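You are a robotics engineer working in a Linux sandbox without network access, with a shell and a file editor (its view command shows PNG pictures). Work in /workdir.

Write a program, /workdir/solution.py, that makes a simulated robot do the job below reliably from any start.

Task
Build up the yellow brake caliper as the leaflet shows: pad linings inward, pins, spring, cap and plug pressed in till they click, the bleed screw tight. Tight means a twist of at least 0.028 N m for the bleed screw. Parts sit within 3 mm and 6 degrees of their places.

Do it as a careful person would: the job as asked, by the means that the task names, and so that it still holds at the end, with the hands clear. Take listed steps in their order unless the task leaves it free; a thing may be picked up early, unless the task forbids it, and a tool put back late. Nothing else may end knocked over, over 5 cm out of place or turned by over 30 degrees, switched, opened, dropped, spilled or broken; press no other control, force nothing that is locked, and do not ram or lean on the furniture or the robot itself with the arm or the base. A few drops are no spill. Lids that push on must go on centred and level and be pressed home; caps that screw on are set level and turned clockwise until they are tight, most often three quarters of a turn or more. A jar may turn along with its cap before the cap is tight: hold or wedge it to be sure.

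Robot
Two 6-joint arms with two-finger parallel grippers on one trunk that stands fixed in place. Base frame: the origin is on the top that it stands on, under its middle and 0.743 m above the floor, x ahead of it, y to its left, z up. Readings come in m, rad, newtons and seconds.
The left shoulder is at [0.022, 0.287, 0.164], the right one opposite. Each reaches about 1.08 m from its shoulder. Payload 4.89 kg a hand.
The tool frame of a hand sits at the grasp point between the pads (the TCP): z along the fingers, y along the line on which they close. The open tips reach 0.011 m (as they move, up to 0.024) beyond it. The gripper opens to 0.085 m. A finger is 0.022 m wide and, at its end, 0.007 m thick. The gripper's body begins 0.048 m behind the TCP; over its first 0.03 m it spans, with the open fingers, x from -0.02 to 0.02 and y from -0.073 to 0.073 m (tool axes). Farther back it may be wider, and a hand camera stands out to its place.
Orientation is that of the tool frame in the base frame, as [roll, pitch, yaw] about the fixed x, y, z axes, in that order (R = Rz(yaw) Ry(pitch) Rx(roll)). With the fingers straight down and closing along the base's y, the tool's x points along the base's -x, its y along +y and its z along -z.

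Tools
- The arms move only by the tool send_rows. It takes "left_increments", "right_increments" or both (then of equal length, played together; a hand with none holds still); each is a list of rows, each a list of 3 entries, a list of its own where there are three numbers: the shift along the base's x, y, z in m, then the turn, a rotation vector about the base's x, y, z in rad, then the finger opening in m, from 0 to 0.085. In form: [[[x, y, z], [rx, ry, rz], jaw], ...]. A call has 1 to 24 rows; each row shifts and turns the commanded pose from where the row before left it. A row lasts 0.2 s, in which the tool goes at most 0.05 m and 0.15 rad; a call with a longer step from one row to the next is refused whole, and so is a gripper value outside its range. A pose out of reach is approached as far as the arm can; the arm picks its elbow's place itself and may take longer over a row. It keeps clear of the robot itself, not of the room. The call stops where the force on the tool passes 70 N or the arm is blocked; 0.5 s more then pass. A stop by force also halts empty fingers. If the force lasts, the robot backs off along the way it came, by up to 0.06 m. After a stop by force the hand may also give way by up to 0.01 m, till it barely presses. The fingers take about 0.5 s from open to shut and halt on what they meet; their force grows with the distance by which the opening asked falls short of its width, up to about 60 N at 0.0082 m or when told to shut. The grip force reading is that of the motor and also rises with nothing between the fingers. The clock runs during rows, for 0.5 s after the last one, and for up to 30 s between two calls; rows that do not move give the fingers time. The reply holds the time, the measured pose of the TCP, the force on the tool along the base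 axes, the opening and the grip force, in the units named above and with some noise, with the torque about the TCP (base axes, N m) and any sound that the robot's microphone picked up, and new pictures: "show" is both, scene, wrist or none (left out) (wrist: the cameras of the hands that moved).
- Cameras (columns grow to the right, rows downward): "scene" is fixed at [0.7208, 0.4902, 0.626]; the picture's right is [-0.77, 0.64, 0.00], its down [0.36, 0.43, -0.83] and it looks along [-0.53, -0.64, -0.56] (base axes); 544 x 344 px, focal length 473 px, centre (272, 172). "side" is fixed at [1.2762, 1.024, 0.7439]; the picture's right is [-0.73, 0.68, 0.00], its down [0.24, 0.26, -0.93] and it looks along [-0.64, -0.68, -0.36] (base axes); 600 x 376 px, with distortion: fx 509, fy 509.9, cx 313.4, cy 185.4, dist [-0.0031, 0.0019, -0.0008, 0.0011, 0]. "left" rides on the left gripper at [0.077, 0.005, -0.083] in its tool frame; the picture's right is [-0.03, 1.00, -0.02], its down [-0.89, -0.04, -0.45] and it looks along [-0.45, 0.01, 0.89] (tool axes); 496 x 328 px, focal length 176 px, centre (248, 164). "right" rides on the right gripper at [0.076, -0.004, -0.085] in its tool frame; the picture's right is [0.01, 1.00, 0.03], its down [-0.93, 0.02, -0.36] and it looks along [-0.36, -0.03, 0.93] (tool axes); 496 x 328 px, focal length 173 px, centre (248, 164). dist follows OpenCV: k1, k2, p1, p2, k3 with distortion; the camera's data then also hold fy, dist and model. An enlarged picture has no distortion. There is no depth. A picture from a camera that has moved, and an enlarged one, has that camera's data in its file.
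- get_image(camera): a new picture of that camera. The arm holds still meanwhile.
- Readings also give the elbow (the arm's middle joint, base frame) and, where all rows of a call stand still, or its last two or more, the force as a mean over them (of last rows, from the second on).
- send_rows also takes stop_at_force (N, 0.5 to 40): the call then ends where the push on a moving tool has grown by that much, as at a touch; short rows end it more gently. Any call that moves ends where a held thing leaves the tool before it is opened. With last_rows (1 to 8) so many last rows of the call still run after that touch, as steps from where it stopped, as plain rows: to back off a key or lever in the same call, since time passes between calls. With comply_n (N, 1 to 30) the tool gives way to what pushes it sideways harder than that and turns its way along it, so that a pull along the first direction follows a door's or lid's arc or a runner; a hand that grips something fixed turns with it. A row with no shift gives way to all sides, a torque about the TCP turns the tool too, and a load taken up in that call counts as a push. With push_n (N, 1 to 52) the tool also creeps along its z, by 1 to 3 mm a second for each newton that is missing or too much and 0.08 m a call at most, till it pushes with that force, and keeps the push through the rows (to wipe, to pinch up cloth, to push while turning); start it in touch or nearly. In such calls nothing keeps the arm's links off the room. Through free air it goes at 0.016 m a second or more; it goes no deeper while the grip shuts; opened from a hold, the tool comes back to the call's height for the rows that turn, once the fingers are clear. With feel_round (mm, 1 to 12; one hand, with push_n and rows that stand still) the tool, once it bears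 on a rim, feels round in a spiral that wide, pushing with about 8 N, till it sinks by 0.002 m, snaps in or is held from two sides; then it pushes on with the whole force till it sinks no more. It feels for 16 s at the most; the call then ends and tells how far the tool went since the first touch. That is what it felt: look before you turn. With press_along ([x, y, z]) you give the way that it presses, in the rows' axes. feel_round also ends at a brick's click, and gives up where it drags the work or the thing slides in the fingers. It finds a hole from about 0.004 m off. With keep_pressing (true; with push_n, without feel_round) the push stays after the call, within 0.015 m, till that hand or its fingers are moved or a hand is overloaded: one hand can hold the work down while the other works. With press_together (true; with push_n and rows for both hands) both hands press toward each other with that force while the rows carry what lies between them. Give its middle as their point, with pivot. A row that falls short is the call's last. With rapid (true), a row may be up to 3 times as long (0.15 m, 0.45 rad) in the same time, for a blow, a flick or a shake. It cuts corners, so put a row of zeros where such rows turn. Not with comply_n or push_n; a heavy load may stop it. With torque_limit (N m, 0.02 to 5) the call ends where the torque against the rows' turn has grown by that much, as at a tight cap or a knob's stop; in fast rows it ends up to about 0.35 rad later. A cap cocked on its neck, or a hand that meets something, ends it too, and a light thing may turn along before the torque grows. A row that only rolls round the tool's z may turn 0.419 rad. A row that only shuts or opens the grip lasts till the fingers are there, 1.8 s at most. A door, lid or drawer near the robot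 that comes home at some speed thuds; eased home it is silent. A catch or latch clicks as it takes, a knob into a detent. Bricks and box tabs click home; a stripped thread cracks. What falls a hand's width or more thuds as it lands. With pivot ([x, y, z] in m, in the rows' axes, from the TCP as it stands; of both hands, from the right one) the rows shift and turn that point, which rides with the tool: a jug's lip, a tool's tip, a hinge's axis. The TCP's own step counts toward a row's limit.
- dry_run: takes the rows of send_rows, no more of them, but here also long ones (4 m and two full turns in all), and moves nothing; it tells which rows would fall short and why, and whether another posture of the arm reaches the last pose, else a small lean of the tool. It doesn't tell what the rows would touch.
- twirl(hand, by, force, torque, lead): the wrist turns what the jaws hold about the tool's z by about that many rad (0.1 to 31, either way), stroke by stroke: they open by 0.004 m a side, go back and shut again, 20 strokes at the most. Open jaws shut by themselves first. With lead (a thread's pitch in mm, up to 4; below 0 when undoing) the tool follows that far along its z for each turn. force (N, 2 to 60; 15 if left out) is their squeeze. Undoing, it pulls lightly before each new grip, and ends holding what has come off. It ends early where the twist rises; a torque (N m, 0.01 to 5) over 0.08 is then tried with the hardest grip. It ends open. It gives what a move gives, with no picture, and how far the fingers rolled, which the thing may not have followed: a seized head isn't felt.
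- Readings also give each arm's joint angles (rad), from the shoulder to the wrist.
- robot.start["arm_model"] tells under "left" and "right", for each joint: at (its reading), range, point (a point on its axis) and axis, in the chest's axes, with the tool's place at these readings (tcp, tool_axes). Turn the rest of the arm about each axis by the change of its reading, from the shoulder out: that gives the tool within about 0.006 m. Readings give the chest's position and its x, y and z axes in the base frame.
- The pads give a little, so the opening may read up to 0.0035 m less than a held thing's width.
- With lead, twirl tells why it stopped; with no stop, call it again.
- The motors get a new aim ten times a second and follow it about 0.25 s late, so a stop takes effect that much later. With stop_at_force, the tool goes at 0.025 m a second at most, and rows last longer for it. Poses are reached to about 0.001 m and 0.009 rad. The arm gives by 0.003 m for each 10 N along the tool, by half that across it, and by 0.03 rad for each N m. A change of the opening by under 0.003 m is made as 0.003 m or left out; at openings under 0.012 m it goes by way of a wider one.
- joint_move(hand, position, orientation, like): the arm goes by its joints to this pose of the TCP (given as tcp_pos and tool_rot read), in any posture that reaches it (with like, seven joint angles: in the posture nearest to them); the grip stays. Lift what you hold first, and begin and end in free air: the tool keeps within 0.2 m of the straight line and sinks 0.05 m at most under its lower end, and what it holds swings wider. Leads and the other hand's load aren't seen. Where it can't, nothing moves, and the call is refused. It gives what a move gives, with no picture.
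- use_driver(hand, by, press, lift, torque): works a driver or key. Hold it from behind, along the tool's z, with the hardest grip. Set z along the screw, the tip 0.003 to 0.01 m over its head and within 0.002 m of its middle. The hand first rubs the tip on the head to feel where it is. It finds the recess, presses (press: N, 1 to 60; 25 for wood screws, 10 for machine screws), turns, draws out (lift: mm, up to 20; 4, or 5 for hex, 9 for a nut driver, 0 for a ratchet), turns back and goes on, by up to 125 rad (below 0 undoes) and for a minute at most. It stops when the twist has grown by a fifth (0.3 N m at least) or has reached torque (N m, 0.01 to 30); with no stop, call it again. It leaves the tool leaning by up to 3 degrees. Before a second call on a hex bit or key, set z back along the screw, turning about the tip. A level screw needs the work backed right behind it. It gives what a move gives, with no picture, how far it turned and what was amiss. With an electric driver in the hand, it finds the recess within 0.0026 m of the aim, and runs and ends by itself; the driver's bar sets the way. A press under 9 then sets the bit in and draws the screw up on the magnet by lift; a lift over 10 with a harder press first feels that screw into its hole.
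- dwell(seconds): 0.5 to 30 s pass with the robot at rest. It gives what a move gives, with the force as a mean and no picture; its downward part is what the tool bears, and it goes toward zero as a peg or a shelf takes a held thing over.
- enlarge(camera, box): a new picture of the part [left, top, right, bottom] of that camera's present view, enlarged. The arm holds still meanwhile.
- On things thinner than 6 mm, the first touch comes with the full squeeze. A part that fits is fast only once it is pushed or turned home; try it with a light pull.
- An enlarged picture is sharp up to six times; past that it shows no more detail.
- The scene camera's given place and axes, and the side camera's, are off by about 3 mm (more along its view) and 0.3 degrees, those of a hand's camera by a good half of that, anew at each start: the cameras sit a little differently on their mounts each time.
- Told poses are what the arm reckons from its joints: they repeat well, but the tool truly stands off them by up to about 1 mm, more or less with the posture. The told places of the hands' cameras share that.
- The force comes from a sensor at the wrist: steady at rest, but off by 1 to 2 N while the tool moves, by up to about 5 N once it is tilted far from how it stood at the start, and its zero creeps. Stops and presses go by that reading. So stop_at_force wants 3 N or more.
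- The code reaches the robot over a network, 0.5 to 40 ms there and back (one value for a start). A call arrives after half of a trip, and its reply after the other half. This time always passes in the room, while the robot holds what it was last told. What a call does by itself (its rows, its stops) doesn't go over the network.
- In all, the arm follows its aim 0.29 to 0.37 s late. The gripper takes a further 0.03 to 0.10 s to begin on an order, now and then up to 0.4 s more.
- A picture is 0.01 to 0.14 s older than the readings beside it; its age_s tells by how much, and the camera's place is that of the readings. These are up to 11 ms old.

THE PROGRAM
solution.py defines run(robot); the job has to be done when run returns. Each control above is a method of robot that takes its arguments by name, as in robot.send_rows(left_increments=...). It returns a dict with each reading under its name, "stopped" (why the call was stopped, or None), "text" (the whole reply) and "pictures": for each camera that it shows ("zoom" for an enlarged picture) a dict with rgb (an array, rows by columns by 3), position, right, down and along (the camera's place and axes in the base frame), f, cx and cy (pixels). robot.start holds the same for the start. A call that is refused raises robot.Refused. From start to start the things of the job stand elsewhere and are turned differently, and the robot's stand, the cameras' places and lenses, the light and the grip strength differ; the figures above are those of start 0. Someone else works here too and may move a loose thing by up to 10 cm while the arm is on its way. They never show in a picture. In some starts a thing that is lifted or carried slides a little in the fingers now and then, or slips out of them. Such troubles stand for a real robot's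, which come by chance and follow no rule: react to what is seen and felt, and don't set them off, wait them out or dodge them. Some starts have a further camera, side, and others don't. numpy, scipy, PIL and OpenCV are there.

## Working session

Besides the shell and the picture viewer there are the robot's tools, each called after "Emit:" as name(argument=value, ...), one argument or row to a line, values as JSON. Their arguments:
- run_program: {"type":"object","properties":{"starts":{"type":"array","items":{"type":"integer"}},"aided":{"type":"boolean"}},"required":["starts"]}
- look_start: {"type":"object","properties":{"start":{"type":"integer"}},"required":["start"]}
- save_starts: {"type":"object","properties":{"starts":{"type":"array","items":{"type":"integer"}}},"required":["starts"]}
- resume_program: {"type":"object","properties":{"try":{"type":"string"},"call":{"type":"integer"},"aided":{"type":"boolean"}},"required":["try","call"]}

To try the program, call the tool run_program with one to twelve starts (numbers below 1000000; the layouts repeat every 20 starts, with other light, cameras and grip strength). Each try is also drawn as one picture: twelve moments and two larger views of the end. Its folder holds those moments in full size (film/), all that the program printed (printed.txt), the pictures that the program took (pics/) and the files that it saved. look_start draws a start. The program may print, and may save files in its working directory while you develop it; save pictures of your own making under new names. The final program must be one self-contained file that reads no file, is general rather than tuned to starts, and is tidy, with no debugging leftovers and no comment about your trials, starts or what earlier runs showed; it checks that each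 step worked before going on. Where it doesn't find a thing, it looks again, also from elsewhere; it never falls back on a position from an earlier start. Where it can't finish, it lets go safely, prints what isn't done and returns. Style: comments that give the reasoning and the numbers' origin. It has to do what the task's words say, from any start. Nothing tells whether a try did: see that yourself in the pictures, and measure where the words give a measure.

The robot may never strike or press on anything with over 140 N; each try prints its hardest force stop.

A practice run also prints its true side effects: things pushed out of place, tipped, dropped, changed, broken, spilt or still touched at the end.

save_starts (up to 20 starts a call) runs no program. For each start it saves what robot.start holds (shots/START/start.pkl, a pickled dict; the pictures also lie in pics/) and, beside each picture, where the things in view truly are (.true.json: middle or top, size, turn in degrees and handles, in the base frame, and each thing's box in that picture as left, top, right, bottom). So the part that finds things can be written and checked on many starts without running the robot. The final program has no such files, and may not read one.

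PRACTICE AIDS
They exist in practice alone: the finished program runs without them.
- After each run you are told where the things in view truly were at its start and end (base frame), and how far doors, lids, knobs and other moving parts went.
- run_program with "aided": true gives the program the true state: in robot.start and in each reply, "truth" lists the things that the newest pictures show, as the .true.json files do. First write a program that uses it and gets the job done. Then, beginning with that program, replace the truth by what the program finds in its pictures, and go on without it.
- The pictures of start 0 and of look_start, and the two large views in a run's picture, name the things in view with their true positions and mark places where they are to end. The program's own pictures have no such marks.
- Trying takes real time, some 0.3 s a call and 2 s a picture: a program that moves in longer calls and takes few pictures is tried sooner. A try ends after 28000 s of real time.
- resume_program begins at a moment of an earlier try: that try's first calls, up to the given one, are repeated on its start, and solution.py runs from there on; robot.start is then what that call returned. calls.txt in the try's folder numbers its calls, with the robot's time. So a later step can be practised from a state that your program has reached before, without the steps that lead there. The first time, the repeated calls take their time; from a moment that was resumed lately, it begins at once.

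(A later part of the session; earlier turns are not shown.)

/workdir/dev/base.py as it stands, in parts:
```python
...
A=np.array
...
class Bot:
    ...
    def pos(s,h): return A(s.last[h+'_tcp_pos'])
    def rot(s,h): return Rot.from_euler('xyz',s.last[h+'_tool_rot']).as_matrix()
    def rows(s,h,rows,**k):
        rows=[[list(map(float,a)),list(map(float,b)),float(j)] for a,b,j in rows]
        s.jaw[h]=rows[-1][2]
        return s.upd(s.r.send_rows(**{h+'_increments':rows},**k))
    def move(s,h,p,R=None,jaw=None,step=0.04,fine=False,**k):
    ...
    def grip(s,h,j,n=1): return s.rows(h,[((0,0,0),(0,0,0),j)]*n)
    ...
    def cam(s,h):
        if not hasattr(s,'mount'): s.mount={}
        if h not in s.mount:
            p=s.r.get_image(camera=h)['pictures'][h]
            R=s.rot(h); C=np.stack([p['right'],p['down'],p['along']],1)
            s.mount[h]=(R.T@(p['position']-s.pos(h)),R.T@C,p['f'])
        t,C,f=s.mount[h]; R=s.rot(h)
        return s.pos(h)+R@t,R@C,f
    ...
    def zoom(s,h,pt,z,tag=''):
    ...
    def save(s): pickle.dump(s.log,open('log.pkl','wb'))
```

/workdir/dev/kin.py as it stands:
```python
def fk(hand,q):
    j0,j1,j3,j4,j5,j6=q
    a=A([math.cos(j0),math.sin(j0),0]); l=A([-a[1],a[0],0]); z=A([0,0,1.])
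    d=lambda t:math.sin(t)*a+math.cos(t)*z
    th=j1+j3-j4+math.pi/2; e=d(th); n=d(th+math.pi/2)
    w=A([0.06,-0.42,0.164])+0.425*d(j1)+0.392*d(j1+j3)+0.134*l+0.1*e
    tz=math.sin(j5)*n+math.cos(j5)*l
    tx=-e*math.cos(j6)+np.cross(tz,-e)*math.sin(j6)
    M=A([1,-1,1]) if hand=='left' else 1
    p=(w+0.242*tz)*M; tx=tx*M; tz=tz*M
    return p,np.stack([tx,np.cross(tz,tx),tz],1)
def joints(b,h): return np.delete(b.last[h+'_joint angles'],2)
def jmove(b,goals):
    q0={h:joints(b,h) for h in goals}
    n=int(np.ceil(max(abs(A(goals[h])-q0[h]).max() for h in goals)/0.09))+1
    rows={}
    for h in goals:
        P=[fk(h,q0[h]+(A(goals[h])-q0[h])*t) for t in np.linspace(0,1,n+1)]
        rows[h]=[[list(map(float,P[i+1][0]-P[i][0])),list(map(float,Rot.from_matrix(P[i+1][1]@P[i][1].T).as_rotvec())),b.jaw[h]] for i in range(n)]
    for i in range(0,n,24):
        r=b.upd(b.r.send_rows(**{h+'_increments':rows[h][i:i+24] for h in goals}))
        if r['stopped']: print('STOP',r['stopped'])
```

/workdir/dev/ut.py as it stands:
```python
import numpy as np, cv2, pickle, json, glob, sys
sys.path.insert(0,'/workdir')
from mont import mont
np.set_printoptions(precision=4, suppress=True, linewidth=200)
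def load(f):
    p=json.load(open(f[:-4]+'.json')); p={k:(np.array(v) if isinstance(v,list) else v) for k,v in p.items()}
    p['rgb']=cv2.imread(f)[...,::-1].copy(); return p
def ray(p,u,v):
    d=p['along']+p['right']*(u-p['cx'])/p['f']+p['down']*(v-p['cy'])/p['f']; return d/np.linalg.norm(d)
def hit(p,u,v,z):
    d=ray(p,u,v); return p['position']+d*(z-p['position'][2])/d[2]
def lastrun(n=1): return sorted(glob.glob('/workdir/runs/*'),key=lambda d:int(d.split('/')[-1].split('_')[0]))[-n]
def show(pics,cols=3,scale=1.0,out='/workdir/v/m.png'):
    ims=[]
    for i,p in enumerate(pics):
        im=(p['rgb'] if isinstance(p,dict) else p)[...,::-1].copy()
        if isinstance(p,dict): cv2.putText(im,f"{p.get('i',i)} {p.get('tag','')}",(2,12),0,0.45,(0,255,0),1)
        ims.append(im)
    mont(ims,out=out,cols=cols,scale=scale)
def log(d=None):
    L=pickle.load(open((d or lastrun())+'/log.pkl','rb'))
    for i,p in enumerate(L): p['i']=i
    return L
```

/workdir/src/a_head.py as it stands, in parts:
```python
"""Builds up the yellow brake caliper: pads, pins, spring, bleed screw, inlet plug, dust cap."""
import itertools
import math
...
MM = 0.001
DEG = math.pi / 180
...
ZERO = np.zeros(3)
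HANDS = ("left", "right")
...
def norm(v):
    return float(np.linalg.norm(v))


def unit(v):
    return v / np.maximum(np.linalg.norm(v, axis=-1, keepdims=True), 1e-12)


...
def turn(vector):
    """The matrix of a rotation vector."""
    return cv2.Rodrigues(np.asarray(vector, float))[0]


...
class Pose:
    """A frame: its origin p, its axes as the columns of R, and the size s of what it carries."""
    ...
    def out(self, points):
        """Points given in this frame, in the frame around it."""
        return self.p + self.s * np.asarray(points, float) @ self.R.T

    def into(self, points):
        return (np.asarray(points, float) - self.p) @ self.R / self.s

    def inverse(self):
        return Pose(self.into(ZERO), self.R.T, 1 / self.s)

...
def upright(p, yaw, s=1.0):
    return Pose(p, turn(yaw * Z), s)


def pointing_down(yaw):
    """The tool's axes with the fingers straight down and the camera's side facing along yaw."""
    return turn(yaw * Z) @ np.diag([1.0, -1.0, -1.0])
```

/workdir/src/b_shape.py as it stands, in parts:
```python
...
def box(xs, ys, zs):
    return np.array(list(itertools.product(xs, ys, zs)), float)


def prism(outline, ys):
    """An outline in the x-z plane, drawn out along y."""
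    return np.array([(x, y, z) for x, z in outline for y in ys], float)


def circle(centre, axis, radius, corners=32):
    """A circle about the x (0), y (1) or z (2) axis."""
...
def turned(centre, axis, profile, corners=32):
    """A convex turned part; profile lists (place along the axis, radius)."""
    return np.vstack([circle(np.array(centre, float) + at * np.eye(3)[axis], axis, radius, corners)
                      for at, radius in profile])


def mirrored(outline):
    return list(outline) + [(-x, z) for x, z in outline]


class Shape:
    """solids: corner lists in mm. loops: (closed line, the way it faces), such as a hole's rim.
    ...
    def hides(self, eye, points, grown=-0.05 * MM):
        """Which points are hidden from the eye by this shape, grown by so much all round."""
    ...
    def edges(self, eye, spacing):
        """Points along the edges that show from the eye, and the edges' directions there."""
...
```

```bash
cd /workdir; cat > src/c_models.py <<'EOF'
# All measures below are in mm at size 1 and were taken from calibrated close-up pictures. The
# caliper, its parts and their holders share one size factor, which is measured at run time.

# Caliper: origin on the bench under its middle, x along the disc, y the way that the pins go in.
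BOSS_X, BOSS_Y, BOSS_TOP = 53.45, 43.95, 100.8
PIN_X, PIN_Z, WASHER_Y = 22.95, 95.15, -40.05
WALL_Y, DISC_Y, BRIDGE_TOP = 26.5, 10.7, 91.5


def caliper_shape():
    def wall(inset, top):
        return mirrored([(66.7 - inset / 2, top), (69.7 - inset, top - 3 + inset / 2),
                         (69.7 - inset, 45.4), (46.9 - inset / 2, 23.4 + inset)])

    arc = [(130 * math.sin(a), 130 * math.cos(a) - 57.55) for a in np.linspace(-0.32, 0.32, 13)]
    solids = [prism(arc + mirrored([(40, 24)]), (-DISC_Y, DISC_Y)),
              box((-100.25, 100.25), (-71.7, 71.7), (0, 6))]
    blinds = [box((-45, 45), (-30, 30), (23, 32)), box((-88, 88), (-11, 11), (6, 45))]
    loops = []
    for side in (-1, 1):
        boss, washer = (side * BOSS_X, BOSS_Y, 0), (side * PIN_X, 0, PIN_Z)
        bridge = [(39.5, BRIDGE_TOP), (63, BRIDGE_TOP), (68.7, 85.8), (68.7, 76), (37, 76), (37, 86)]
        solids += [
            turned(boss, 2, [(70, 9.3), (BOSS_TOP, 9.3)]),
            turned(washer, 1, [(-38.4, 6.8), (WASHER_Y, 6.8)]),
            prism([(side * x, z) for x, z in bridge], (-32.5, 32.5)),
            np.vstack([prism(wall(0, 78.8), [side * 26.6]), prism(wall(2, 79.15), [side * 53.45]),
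                       prism(wall(0, 81.15), [side * 29.5, side * 51.45])]),
            turned((0, 0, 53.5), 1, [(side * 45, 24.8), (side * 58.2, 24.8), (side * 62.1, 21)])]
        blinds.append(box((side * 36.9, side * 69), (-30, 30), (29, 77)))
        loops += [(circle((side * BOSS_X, BOSS_Y, BOSS_TOP), 2, 4.9), Z),
                  (circle((side * PIN_X, WASHER_Y, PIN_Z), 1, 4.25), -Y)]
        loops += [(circle((0, side * WALL_Y, 53.5), 1, r), -side * Y) for r in (20.4, 12.75)]
        for end in (-1, 1):
            lug_ys = (end * WALL_Y, end * 38.3)
            solids += [
                np.vstack([turned(washer, 1, [(y, 7) for y in lug_ys]),
                           box((side * PIN_X - 7, side * PIN_X + 7), lug_ys, [77])]),
                turned((side * 57.4, 0, 62.45), 1, [(end * 53, 7.15), (end * 56.7, 7.15)], 12)[1::2]]
            loops.append((circle((side * 90.2, end * 61.1, 7), 2, 7.8), Z))
    return Shape(solids, loops, blinds)


# Pad: origin at the top of the back plate, in the middle; the lining faces -y.
PAD_HEIGHT, PLATE_HALF, LINING_Y = 71.6, 2.36, -11.9


def pad_shape():
    plate = mirrored([(32.3, -PAD_HEIGHT), (35.85, -68), (35.85, -24.2), (31.55, -5.2), (26.85, 0)])
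    lining = [(0.9, -71), (29.7, -71), (31.8, -69), (31.8, -32.8), (22.3, -29.5), (0.9, -27.1)]
    return Shape([prism(plate, (-PLATE_HALF, PLATE_HALF))] +
                 [prism([(side * x, z) for x, z in lining], (LINING_Y, -PLATE_HALF))
                  for side in (-1, 1)])


# Rack and block: origin on the bench under the middle. The places on them are those of the parts'
# own origins.
RACK_SLOT_Y, RACK_FLOOR = 33.4, 12.3
BLOCK_TOP, CRADLE_XS, CRADLE_Y, CRADLE_Z = 18.5, (-71.25, -23.35), -40.55, 31.35


def rack_shape():
    rails = [box((-42.8, 42.8), (slot * RACK_SLOT_Y + side * 8.7, slot * RACK_SLOT_Y + side * 15.7),
                 (11, 27.6)) for slot in (-1, 1) for side in (-1, 1)]
    return Shape([box((-52.55, 52.55), (-62.15, 62.15), (0, RACK_FLOOR))] + rails)


def block_shape():
    posts = [box((x + side * 3.4, x + side * 10.1), (end * 20.3, end * 27.4), (17, 31.95))
             for x in CRADLE_XS for side in (-1, 1) for end in (-1, 1)]
    return Shape([box((-100.2, 100.2), (-71.25, 71.25), (0, BLOCK_TOP))] + posts)


# Spring: origin under its middle, level with its feet; x along it. Only the upper face shines,
# so the sheet is drawn thinner than it is.
SPRING_HEIGHT = 26.2


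def spring_shape():
    half = [(7.35, SPRING_HEIGHT), (9.15, 9.9), (30.9, 9.9), (38.4, 1.3), (48.1, 1.3)]
    line = np.array([(-x, z) for x, z in half[::-1]] + half)
    strips = [(a, b, unit(b - a)[::-1] * (0.2, -0.2)) for a, b in zip(line, line[1:])]
    return Shape([prism([a, b, b + under, a + under], (-10.55, 10.55)) for a, b, under in strips])


# Pin: origin where the shank leaves the head, x towards the point.
PIN_LENGTH, HEAD_LENGTH = 80.0, 11.0
PIN = Shape([turned(ZERO, 0, [(0, 2.5), (75, 2.5), (PIN_LENGTH, 1)]),
             turned(ZERO, 0, [(-HEAD_LENGTH, 4.55), (0, 4.55)])])

# Screw, plug and cap: origin in the middle of the top, z up.
SCREW_LENGTH, PLUG_LENGTH, CAP_LENGTH = 30.5, 22.7, 14.0
SCREW = Shape([turned(ZERO, 2, [(0, 2.35), (-4.1, 3.45), (-7, 3.45)]),
               turned(ZERO, 2, [(-11, 6.1), (-20.2, 6.1)], 6),
               turned(ZERO, 2, [(-20, 4.1), (-28, 4.1), (-SCREW_LENGTH, 2.5)])],
              blinds=[turned(ZERO, 2, [(-7, 2.6), (-11, 2.6)], 12)])
PLUG = Shape([turned(ZERO, 2, [(0, 6.2), (-11.5, 6.2)]),
              turned(ZERO, 2, [(-11.5, 8.6), (-13.3, 8.6)]),
              turned(ZERO, 2, [(-13, 4.4), (-PLUG_LENGTH, 4.0)])])
CAP = Shape([turned(ZERO, 2, [(0, 5.3), (-1.5, 6.4), (-CAP_LENGTH, 6.4)])])
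CALIPER, PAD, RACK, BLOCK, SPRING = (caliper_shape(), pad_shape(), rack_shape(), block_shape(),
                                     spring_shape())


def finger_reach(gap):
    """How far the fingertips stand beyond the TCP: the linkage swings them out as they shut."""
    return MM * np.interp(gap / MM, [0, 10, 20, 30, 40, 50, 60, 70, 85.3],
                          [24.2, 24.33, 24.0, 23.4, 22.3, 20.8, 18.8, 16.2, 10.96])


@functools.lru_cache(maxsize=None)
def gripper_shape(gap):
    """The gripper in the tool frame. Only the two pads are measured; the linkage just hides."""
    half, tip = gap / MM / 2 * 1.004, finger_reach(gap) / MM
    corner = [(6.05 + 4.95 * math.cos(a), tip - 4.95 + 4.95 * math.sin(a))
              for a in np.linspace(0, math.pi / 2, 6)]
    outline = mirrored([(11, tip - 37.5)] + corner)
    solids, blinds = [], [box((-32, 32), (-40, 40), (-130, -66))]
    for side in (-1, 1):
        solids += [prism(outline, (side * (half + a), side * (half + b)))
                   for a, b in ((0, 1.56), (1.56, 6.62))]
        knuckle = box((-15, 15), (side * (half + 1), side * (half + 22)), (tip - 60, tip - 39))
        blinds += [box((-8.5, 8.5), (side * (half + 6.8), side * (half + 16)), (tip - 40, tip - 5)),
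                   np.vstack([knuckle, box((-21, 21), (side * 5, side * 72), (-90, -62))])]
    return Shape(solids, blinds=blinds)


EOF
sed -i 's/^import itertools/import functools\nimport itertools/' src/a_head.py
cat > src/d_vision.py <<'EOF'
# ---------------------------------------------------------------------------------------------
# Measuring: a shape's edges are drawn onto those in the pictures, by least squares
# ---------------------------------------------------------------------------------------------

class Camera:
    """Holds how far a camera truly sits from where it is told to, in its own axes."""

    def __init__(self, name, picture):
        self.name = name
        self.f, self.centre = picture["f"], np.array([picture["cx"], picture["cy"]], float)
        self.size = np.array(picture["rgb"].shape[1::-1], float)
        self.error = np.zeros(6)
        # The stated mounting errors: 3 mm (more along the view) and 0.3 degrees, half on a hand.
        doubt = np.array([3 * MM, 3 * MM, 6 * MM] + [0.3 * DEG] * 3) * (0.6 if name in HANDS else 1)
        self.knowledge = np.diag(doubt ** -2)

    def true_pose(self, told):
        return told @ Pose(self.error[:3], turn(self.error[3:]))


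class Shot:
    """One picture. tool and gap tell how the hand stood, where a hand's camera took it."""

    def __init__(self, camera, picture, tool=None, gap=None):
        self.camera, self.tool, self.gap = camera, tool, gap
        self.rgb = np.asarray(picture["rgb"], np.float32)
        self.size = np.array(self.rgb.shape[1::-1])
        # The told centre counts from the picture's corner, an index from its first pixel's middle.
        self.f, self.centre = picture["f"], np.array([picture["cx"], picture["cy"]]) - 0.5
        if picture.get("dist") is not None:
            plain = np.array([[self.f, 0, self.centre[0]], [0, self.f, self.centre[1]], Z])
            lens = plain.copy()
            lens[1, 1] = picture.get("fy", self.f)
            self.rgb = cv2.undistort(self.rgb, lens, np.array(picture["dist"], float), None, plain)
        axes = np.column_stack([picture["right"], picture["down"], picture["along"]])
        self.told = Pose(picture["position"], axes)
        self.smoothed = {}

    @property
    def pose(self):
        return self.camera.true_pose(self.told)

    def project(self, points):
        local = self.pose.into(points)
        return self.centre + self.f * local[..., :2] / np.maximum(local[..., 2:], 1e-4)

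    def inside(self, pixels, border=2):
        return np.all((pixels >= border) & (pixels <= self.size - 1 - border), axis=-1)

    def smooth(self, blur):
        """The blurred picture, and the colour slope per pixel that its grain alone gives."""
        if blur not in self.smoothed:
            image = cv2.GaussianBlur(self.rgb, (0, 0), blur)
            grain = np.median(np.linalg.norm(np.diff(image[::4], axis=1), axis=2))
            self.smoothed[blur] = image, max(float(grain), 0.3 / blur)
        return self.smoothed[blur]

    def fingers(self):
        return Body(gripper_shape(round(self.gap, 4)), Pose(), hand=self.camera.name)


def sample(image, pixels):
    """The picture's values at pixel places of any array shape."""
    flat = np.asarray(pixels, np.float32).reshape(-1, 2).clip(-1e4, 1e4)
    grid = np.vstack([flat, np.zeros((1024 - len(flat) % 1024, 2), np.float32)]).reshape(-1, 1024, 2)
    values = cv2.remap(image, grid, None, cv2.INTER_LINEAR, borderMode=cv2.BORDER_REPLICATE)
    return values.reshape(-1, *image.shape[2:])[:len(flat)].reshape(
        np.shape(pixels)[:-1] + image.shape[2:])


class Body:
    """A shape at a pose: in the base frame, or in the tool frame of the hand that carries it."""

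    def __init__(self, shape, pose, hand=None):
        self.shape, self.pose, self.hand = shape, pose, hand
        self.match = 0.0  # the share of its visible edges that the last fit found in the pictures
        self.points = 0   # how many edge points that was judged on

    def pose_in(self, shot):
        return shot.tool @ self.pose if self.hand else self.pose


def doubt(shift=0.0, rise=0.0, lean=0.0, yaw=0.0, size=0.0):
    """How far a pose may be off before a fit: x, y, z, the turns about them, and the size."""
    return np.array([shift, shift, rise, lean, lean, yaw, size])


def outline(body, shot, others=(), spacing=3.0):
    """The body's visible edge points: in space, in the picture, and the edges' normals there."""
    pose, eye = body.pose_in(shot), shot.pose.p
    metres_per_pixel = norm(pose.out(body.shape.corners.mean(0)) - eye) / shot.f
    points, ways = body.shape.edges(pose.into(eye), spacing * metres_per_pixel)
    points, ways = pose.out(points), ways @ pose.R.T
    keep = shot.inside(shot.project(points), 3)
    covers = [other for other in others if other is not body and other.hand in (None, shot.camera.name)]
    if shot.tool is not None and body.shape is not shot.fingers().shape:
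        covers.append(shot.fingers())
    for cover in covers:
        frame = cover.pose_in(shot)
        keep[keep] = ~cover.shape.hides(frame.into(eye), frame.into(points[keep]))
    points, ways = points[keep], ways[keep]
    pixels = shot.project(points)
    along = unit(shot.project(points + 1e-4 * ways) - pixels)
    return points, pixels, along[:, ::-1] * (1, -1)


def nearest_edges(shot, pixels, normals, reach):
    """Along each normal, the offset in pixels of the likeliest edge, and how clear it is (0..1)."""
    step = max(0.5, reach / 12)
    blur = 0.7 if step < 0.9 else 1.4 if step < 2 else 2.8
    image, grain = shot.smooth(blur)
    count = math.ceil(reach / step) + 2
    offsets = np.arange(-count, count + 1) * step
    along = normals[:, None, ::-1] * (2 * blur, -2 * blur)
    line = pixels[:, None] + offsets[:, None] * normals[:, None]
    before, on, after = (sample(image, line + side * along) for side in (-1, 0, 1))
    profile = (before + on + after) / 3
    slope = np.linalg.norm(profile[:, 2:] - profile[:, :-2], axis=2) / (2 * step)
    # An edge that crosses ours, or mere texture, changes along ours as well.
    sideways = np.linalg.norm(after - before, axis=2)[:, 2:-2] / (4 * blur)
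    offsets = offsets[2:-2]
    left, peak, right = slope[:, :-2], slope[:, 1:-1], slope[:, 2:]
    strength = np.where((peak > left) & (peak >= right), peak - 1.5 * sideways - grain, 0).clip(0)
    best = (np.sqrt(strength) * np.exp(-(offsets / reach) ** 2)).argmax(1)
    left, peak, right, strength = (v[np.arange(len(best)), best] for v in (left, peak, right, strength))
    between = 0.5 * (left - right) / np.minimum(left - 2 * peak + right, -1e-6)
    return offsets[best] + step * between.clip(-0.5, 0.5), (strength / (3 * grain + 1.5 / blur)).clip(0, 1)


def edge_equations(body, shot, others, reach):
    """For each edge point: its miss in pixels, a weight, and how the miss changes with the body's
    7 and the camera's 6 unknowns. The last value is the reach in pixels."""
    pose, camera = body.pose_in(shot), shot.pose
    points, pixels, normals = outline(body, shot, others)
    if not len(points):
        return None
    local = camera.into(points)
    pixel_reach = max(1.8, reach * shot.f / np.median(local[:, 2]))
    misses, weights = nearest_edges(shot, pixels, normals, pixel_reach)
    pull = np.column_stack([normals, -np.sum(normals * local[:, :2], 1) / local[:, 2]])
    pull *= shot.f / local[:, 2:]
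    frame = shot.tool.R if body.hand else np.eye(3)
    push, arm = pull @ camera.R.T @ frame, (points - pose.p) @ frame
    by_body = np.column_stack([push, np.cross(arm, push), np.sum(arm * push, 1)])
    return misses, weights, by_body, np.hstack([-pull, np.cross(pull, local)]), pixel_reach


def fit(body, shots, doubts, reaches, others=(), calibrate=False):
    """Moves the body onto its edges in the shots, searching so far (m) in each round. With
    calibrate, the cameras' mounting errors are solved too, with the finger pads as a gauge."""
    first = body.pose
    cameras = list({shot.camera: None for shot in shots}) if calibrate else []
    errors = [camera.error.copy() for camera in cameras]
    count = 7 + 6 * len(cameras)
    prior = np.zeros((count, count))
    prior[:7, :7] = np.diag(np.maximum(doubts, 1e-7) ** -2.0)
    for i, camera in enumerate(cameras):
        prior[7 + 6 * i:13 + 6 * i, 7 + 6 * i:13 + 6 * i] = camera.knowledge
    total, system = np.zeros(count), prior
    for reach in reaches:
        blocks = []
        for shot in shots:
            gauges = [shot.fingers()] if calibrate and shot.tool is not None else []
            for thing in [body] + gauges:
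                found = edge_equations(thing, shot, others, reach)
                if found is None:
                    continue
                misses, weights, by_body, by_camera, pixel_reach = found
                slopes = np.zeros((len(misses), count))
                slopes[:, :7] = by_body * (thing is body)
                if calibrate:
                    at = 7 + 6 * cameras.index(shot.camera)
                    slopes[:, at:at + 6] = by_camera
                blocks.append((misses, weights, slopes, np.full(len(misses), pixel_reach / 3.5)))
        if not blocks:
            break
        misses, weights, slopes, spread = (np.concatenate(v) for v in zip(*blocks))
        step = np.zeros(count)
        for widen in (3, 2, 1.5, 1, 1, 1):
            # Neighbouring points err alike, so each counts for a ninth; far misses for less.
            trust = weights / (9 * spread ** 2) / (1 + ((misses - slopes @ step) / (widen * spread)) ** 2) ** 2
            system = slopes.T @ (slopes * trust[:, None]) + prior
            step = np.linalg.solve(system, slopes.T @ (trust * misses) - prior @ total)
        total += step
        body.pose = Pose(first.p + total[:3], turn(total[3:6]) @ first.R, first.s * (1 + total[6]))
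        for i, camera in enumerate(cameras):
            camera.error = errors[i] + total[7 + 6 * i:13 + 6 * i]
    for i, camera in enumerate(cameras):
        own = slice(7 + 6 * i, 13 + 6 * i)
        camera.knowledge = np.linalg.inv(np.linalg.inv(system)[own, own])
    return judge(body, shots, others)


def judge(body, shots, others=(), slack=0.35 * MM):
    """Sets and returns the share of the body's edges that lie on an edge in the pictures."""
    hits = [np.zeros(0)]
    for shot in shots:
        found = edge_equations(body, shot, others, 1.5 * slack)
        if found is not None:
            hits.append(found[1] * (np.abs(found[0]) < found[4] / 1.5))
    hits = np.concatenate(hits)
    body.points, body.match = len(hits), float(hits.sum() / max(len(hits), 12))
    return body.match


EOF
cat > dev/mech.py <<'EOF'
class B2(Bot):
    def setup(s):
        s.cams={}
        for h in HANDS:
            s.cam(h); s.cams[h]=Camera(h,s.r.get_image(camera=h)['pictures'][h])
    def tool(s,h): return Pose(s.pos(h),s.rot(h))
    def shot(s,h,pt,z,tag=''):
        p=s.zoom(h,pt,z,tag); return Shot(s.cams[h],p,s.tool(h),s.last[h+'_finger_gap'])
    def note(s,sh,bodies):
        im=np.clip(sh.rgb,0,255).astype(np.uint8).copy()
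        for b in bodies:
            for u,v in outline(b,sh,bodies)[1]: im[int(round(v)),int(round(u))]=(255,0,255)
        s.log[-1]['ov']=im; s.log[-1]['err']=sh.camera.error.copy()
    def place(s,h,p,R,off=ZERO,tol=0.0005):
        s.move(h,A(p)-R@off,R)
        for i in range(8):
            e=A(p)-s.tool(h).out(off)
            if norm(e)<tol: break
            s.rows(h,[(e*0.6,ZERO,s.jaw[h])])
        print('  placed',i,(e*1000).round(1))
    def rel(s,h,d,n=1,**k): return s.rows(h,[(A(d)/n,ZERO,s.jaw[h])]*n,**k)
    def tr(s,name):
        r=s.r.get_image(camera='scene')
        for t in r['truth']:
            if name in t['name']: print('  TRUE',{k:v for k,v in t.items() if k not in('box','size')})
    def s2(s,h,tag):
        l=s.last
        print(tag,(s.pos(h)*1000).round(1),'F',l.get(h+'_mean force',l[h+'_contact_force']),'T',l[h+'_torque'],'gap',l[h+'_finger_gap'],l[h+'_gripper_force'],l['stopped'] or '',{k:v for k,v in l.items() if not k.startswith(('left_','right_','chest')) and 'joints allow' not in k and k not in('clock','text','stopped','pictures','truth','arm_model')} or '')
def pp(tag,b): print(tag,(b.pose.p*1000).round(1),(Rot.from_matrix(b.pose.R).as_euler('xyz')/DEG).round(1),round(b.pose.s,4),'match',round(b.match,2),b.points)
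def calib(b,h,yaws):
    cal=Body(CALIPER,upright([0.468,-0.153,-0.0045],91*DEG)); shots=[]
    for yaw,d in yaws:
        R=pointing_down(yaw*DEG); b.move(h,cal.pose.p+0.2*Z+R@[d,0,0],R,0.085); b.grip(h,0.085)
        shots.append(b.shot(h,cal.pose.p+0.06*Z,2.0))
    shots.append(b.shot(h,b.pos(h),2.3))
    fit(cal,shots,doubt(0.01,0.01,0.002,0.1,0.03),[0.005,0.004,0.003,0.002,0.001,0.0006],calibrate=True); pp('cal',cal); print(b.cams[h].error); b.note(shots[-1],[cal,shots[-1].fingers()])
    return cal
RS=[0.003,0.002,0.001,0.0006]
EOF
cat > dev/e5.py <<'EOF'
def run(robot):
    b=B2(robot); b.setup(); h='right'
    b.move('left',[0.5,0.35,0.35]); b.move(h,[0.46,-0.25,0.33])
    cal=calib(b,h,[(120,0),(200,-0.06),(290,0)])
    rack=Body(RACK,upright([0.4255,-0.3752,-0.0045],127.2*DEG))
    pads=[Body(PAD,rack.pose@Pose(MM*A([0,s*33.4+4.77,83.9]))) for s in(-1,1)]
    for pad,side in zip(pads,(1,-1)):
        R=pointing_down(pad.pose.yaw)
        b.move(h,pad.pose.p+0.12*Z,R,0.03); b.move(h,pad.pose.p+0.06*Z,R,0.03)
        sh=b.shot(h,pad.pose.p-0.02*Z,3); fit(pad,[sh],doubt(0.003,0.001,0.01,0.05),RS,[rack]+pads); pp('pad',pad); b.note(sh,[pad,rack])
        b.place(h,pad.pose.p+0.008*Z,R); b.grip(h,0.0); b.s2(h,'gripped')
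        held=Body(PAD,b.tool(h).inverse()@pad.pose,h); pp('exp',held)
        b.rel(h,0.03*Z,3); b.s2(h,'lift'); b.rel(h,0.09*Z,3)
        seat=cal.pose@upright(MM*A([0,side*(18.6+4.77),104.5]),0 if side>0 else math.pi)
        T=seat@held.pose.inverse()
        if side<0: b.move(h,(b.pos(h)+T.p+0.085*Z)/2,pointing_down(200*DEG))
        b.move(h,T.p+0.085*Z,T.R)
        sh=b.shot(h,b.pos(h)-0.05*Z,2.2)
        fit(held,[sh],A([0.003,0.0005,0.003,0.02,0.1,0.01,0]),RS); pp('held',held)
        fit(cal,[sh],doubt(0.001,0.001,0,0.005),RS[1:],[held]); pp('cal',cal); b.note(sh,[held,cal])
        seat=cal.pose@upright(MM*A([0,side*(18.6+4.77),104.5]),0 if side>0 else math.pi)
        T=seat@held.pose.inverse(); foot=A([0,0,-0.0716])
        b.place(h,seat.out(foot)+0.072*Z,T.R,held.pose.out(foot))
        for i in range(8):
            r=b.rel(h,-0.01*Z,3,stop_at_force=8); b.s2(h,'down')
            if r['stopped']: break
        print('top',cal.pose.into(b.tool(h).out(held.pose.p))*1000)
        b.grip(h,0.014); b.s2(h,'open'); b.rel(h,0.06*Z,4); b.grip(h,0.085)
        pad.pose=seat; sh=b.shot(h,seat.p,3); fit(pad,[sh],doubt(0.003,0.003,0.03,0.05),RS,[cal]); pp('pad',Body(PAD,cal.pose.inverse()@pad.pose)); print(pad.match); b.note(sh,[pad,cal])
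        b.tr('caliper pad'); b.zoom('scene',seat.p,5)
        b.move(h,b.pos(h)+0.03*Z,pointing_down(200*DEG))
    b.move(h,[0.4,-0.45,0.3],pointing_down(200*DEG))
    b.save()
EOF
cat > mk.sh <<'EOF'
cat src/a_head.py src/b_shape.py src/c_models.py src/d_vision.py dev/base.py dev/kin.py dev/mech.py dev/$1 > solution.py
EOF
cat > dev/sv.py <<'EOF'
from ut import *
L=log(); P=[{**p,'rgb':p.get('ov',p['rgb'])} for p in L if 'ov' in p or p['cam'] in('scene','side') or p['tag']]
show(P,cols=int(sys.argv[1]) if len(sys.argv)>1 else 3)
EOF
sh mk.sh e5.py
```

```text
(no output)
```

Emit:
run_program(
  starts=[2],
  aided=true,
)

```text
start 2: the program ran to its end; ended at 89 s after 83 calls; force stops 0; side effects: none; picture: runs/009_start2/film.png
truly, at the start (base frame, m): caliper pad middle [0.452, -0.355, 0.044], turned 127.0 degrees; caliper pad middle [0.399, -0.395, 0.044], turned 127.0 degrees; pad pin middle [0.564, 0.041, 0.026], turned 125.0 degrees; pad pin middle [0.537, 0.08, 0.026], turned 125.0 degrees; pad spring middle [0.376, -0.259, 0.008], turned 113.0 degrees; bleed screw middle [0.47, 0.092, 0.019], turned 55.0 degrees; dust cap middle [0.506, 0.131, 0.021], turned 46.0 degrees; inlet plug middle [0.443, 0.131, 0.016], turned 153.0 degrees; small parts block middle [0.519, 0.097, 0.011], turned 125.0 degrees; leaflet middle [0.175, -0.053, 0.12], turned 88.0 degrees; pad rack middle [0.426, -0.375, 0.009], turned 127.0 degrees
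truly, at the end (base frame, m): caliper pad middle [0.45, -0.153, 0.063], turned 91.0 degrees; caliper pad middle [0.487, -0.152, 0.063], turned -89.0 degrees; pad pin middle [0.564, 0.041, 0.026], turned 125.0 degrees; pad pin middle [0.537, 0.08, 0.026], turned 125.0 degrees; pad spring middle [0.376, -0.259, 0.008], turned 113.0 degrees; bleed screw middle [0.47, 0.092, 0.019], turned 55.0 degrees; dust cap middle [0.506, 0.131, 0.021], turned 46.0 degrees; inlet plug middle [0.443, 0.131, 0.016], turned 153.0 degrees; pad rack middle [0.426, -0.375, 0.009], turned 127.0 degrees; small parts block middle [0.519, 0.097, 0.011], turned 125.0 degrees
by as much as was asked; the commanded pose now lies on the row's line, as far along as the tool got"}
top [  0.558   23.1225 102.7685]
open [ 445.2 -152.8  107.3] F [-0.14, -0.54, -0.24] T [0.09, -0.02, 0.02] gap 0.014 0.1  
pad [  1.3  23.1 104.5] [ 0.4 -0.3 -0.3] 1.0 match 0.0 0
0.8232569585243861
  TRUE {'name': 'caliper pad', 'centre': [0.45, -0.153, 0.063], 'yaw': 91.0, 'tilt': 0, 'foot_top_z': [0.027, 0.099]}
  TRUE {'name': 'caliper pad', 'centre': [0.399, -0.395, 0.044], 'yaw': 127.0, 'tilt': 0, 'foot_top_z': [0.008, 0.08]}
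pad [ 395.3 -398.4   79.6] [ -0.   -0.  127.1] 1.0 match 0.73 371
  placed 0 [ 0.1 -0.3 -0.1]
gripped [ 395.  -398.    87.8] F [-0.5, -0.04, 0.62] T [0.08, 0.02, 0.01] gap 0.0047 93.2  
exp [-0.5  0.   8.2] [179.9   0.1   0.1] 1.0 match 0.0 0
lift [ 394.6 -398.1  117.7] F [-0.1, -0.2, -3.0] T [0.04, 0.0, 0.0] gap 0.0047 93.5  
held [-0.2 -0.1  8.1] [180.    0.5   0.2] 1.0 match 0.75 273
cal [ 468.4 -152.7   -3.9] [-0.   0.  91.1] 0.9975 match 0.68 1434
  placed 1 [-0.  -0.3 -0.1]
down [ 492.1 -152.9  170.6] F [-0.4, -0.6, -2.6] T [0.1, -0.05, 0.01] gap 0.0047 93.2  
down [ 492.1 -152.8  161.1] F [-0.2, -0.7, -2.3] T [0.09, 0.03, 0.01] gap 0.0047 94.1  
down [ 492.2 -152.3  150.3] F [-1.5, -0.6, -2.5] T [0.03, 0.04, -0.02] gap 0.0047 93.9  
down [ 492.  -152.1  141.1] F [-0.9, -0.8, -2.5] T [0.11, -0.02, 0.0] gap 0.0047 93.9  
down [ 491.9 -152.5  130.6] F [-1.1, -0.3, -1.9] T [0.03, 0.0, -0.01] gap 0.0047 93.7  
down [ 492.  -152.4  120.7] F [0.1, -0.7, -2.8] T [0.11, 0.03, 0.01] gap 0.0047 93.9  
down [ 492.  -153.2  111.3] F [-2.4, -0.4, -2.4] T [0.02, 0.02, -0.05] gap 0.0047 93.5  
down [ 491.9 -152.8  107.1] F [-0.5, -0.6, -2.8] T [0.09, -0.05, 0.02] gap 0.0047 93.6 stopped in row 3 (right hand): the force on the tool changed by as much as was asked; the commanded pose now lies on the row's line, as far along as the tool got {'stopped in row 3 (right hand)': "the force on the tool changed by as much as was asked; the commanded pose now lies on the row's line, as far along as the tool got"}
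top [ -0.3454 -23.6962 103.1718]
open [ 491.9 -152.8  107.1] F [-0.17, -0.4, -0.67] T [0.06, -0.02, 0.02] gap 0.014 0.1  
pad [ -1.8 -23.2 106.6] [  -1.3   -0.7 -179.6] 1.0 match 0.0 0
0.8264632494009416
  TRUE {'name': 'caliper pad', 'centre': [0.45, -0.153, 0.063], 'yaw': 91.0, 'tilt': 0, 'foot_top_z': [0.027, 0.099]}
  TRUE {'name': 'caliper pad', 'centre': [0.487, -0.152, 0.063], 'yaw': -89.0, 'tilt': 0, 'foot_top_z': [0.027, 0.099]}
```

```bash
cd /workdir/dev; python3 sv.py; head -n 26 $(ls -d ../runs/* | tail -1)/printed.txt
```

```text
cal [ 467.9 -152.8   -4.1] [-0.  0. 91.] 0.9975 match 0.72 6265
[-0.0026 -0.0011  0.0005 -0.0001 -0.0009 -0.0016]
pad [ 448.8 -358.1   79.6] [  0.1  -0.1 127.1] 1.0 match 0.78 372
  placed 6 [ 0.3  0.4 -0.2]
gripped [ 448.6 -358.4   87.8] F [-0.14, -0.01, 0.02] T [0.04, -0.02, 0.02] gap 0.0047 93.6  
exp [0.1 0.3 8.2] [179.9  -0.1  -0.2] 1.0 match 0.0 0
lift [ 448.8 -357.9  118. ] F [-0.2, -0.3, -2.2] T [0.04, -0.02, 0.01] gap 0.0047 93.2  
held [-0.1  0.2  9.1] [179.8   0.6  -0.4] 1.0 match 0.69 276
cal [ 468.5 -153.1   -4.2] [-0.   0.  91.1] 0.9975 match 0.76 1197
  placed 7 [ 0.6 -0.1 -0.6]
down [ 445.3 -152.6  170.9] F [-0.1, -0.4, -2.6] T [0.06, 0.0, 0.02] gap 0.0047 93.7  
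down [ 445.3 -152.7  161.1] F [-0.4, -0.3, -2.7] T [0.05, -0.05, 0.01] gap 0.0047 93.7  
down [ 445.2 -152.9  151. ] F [-0.3, -0.9, -2.3] T [0.12, -0.03, 0.02] gap 0.0047 94.2  
down [ 445.4 -152.8  141.5] F [0.0, -0.5, -2.2] T [0.08, 0.0, 0.02] gap 0.0047 94.2  
down [ 445.1 -153.   131.3] F [-0.5, 0.0, -2.5] T [0.0, -0.06, 0.03] gap 0.0047 93.1  
down [ 445.2 -153.   121.7] F [-0.4, -0.1, -2.7] T [0.01, -0.07, 0.01] gap 0.0047 93.5  
down [ 445.  -153.   111.8] F [-0.2, -0.4, -2.2] T [0.06, -0.02, 0.02] gap 0.0047 93.7  
down [ 445.2 -152.8  107.4] F [-0.2, -0.3, -2.4] T [0.05, -0.02, 0.02] gap 0.0047 93.6 stopped in row 3 (right hand): the force on the tool changed by as much as was asked; the commanded pose now lies on the row's line, as far along as the tool got {'stopped in row 3 (right hand)': "the force on the tool changed by as much as was asked; the commanded pose now lies on the row's line, as far along as the tool got"}
top [  0.558   23.1225 102.7685]
open [ 445.2 -152.8  107.3] F [-0.14, -0.54, -0.24] T [0.09, -0.02, 0.02] gap 0.014 0.1  
pad [  1.3  23.1 104.5] [ 0.4 -0.3 -0.3] 1.0 match 0.0 0
0.8232569585243861
  TRUE {'name': 'caliper pad', 'centre': [0.45, -0.153, 0.063], 'yaw': 91.0, 'tilt': 0, 'foot_top_z': [0.027, 0.099]}
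  TRUE {'name': 'caliper pad', 'centre': [0.399, -0.395, 0.044], 'yaw': 127.0, 'tilt': 0, 'foot_top_z': [0.008, 0.08]}
pad [ 395.3 -398.4   79.6] [ -0.   -0.  127.1] 1.0 match 0.73 371
  placed 0 [ 0.1 -0.3 -0.1]
```

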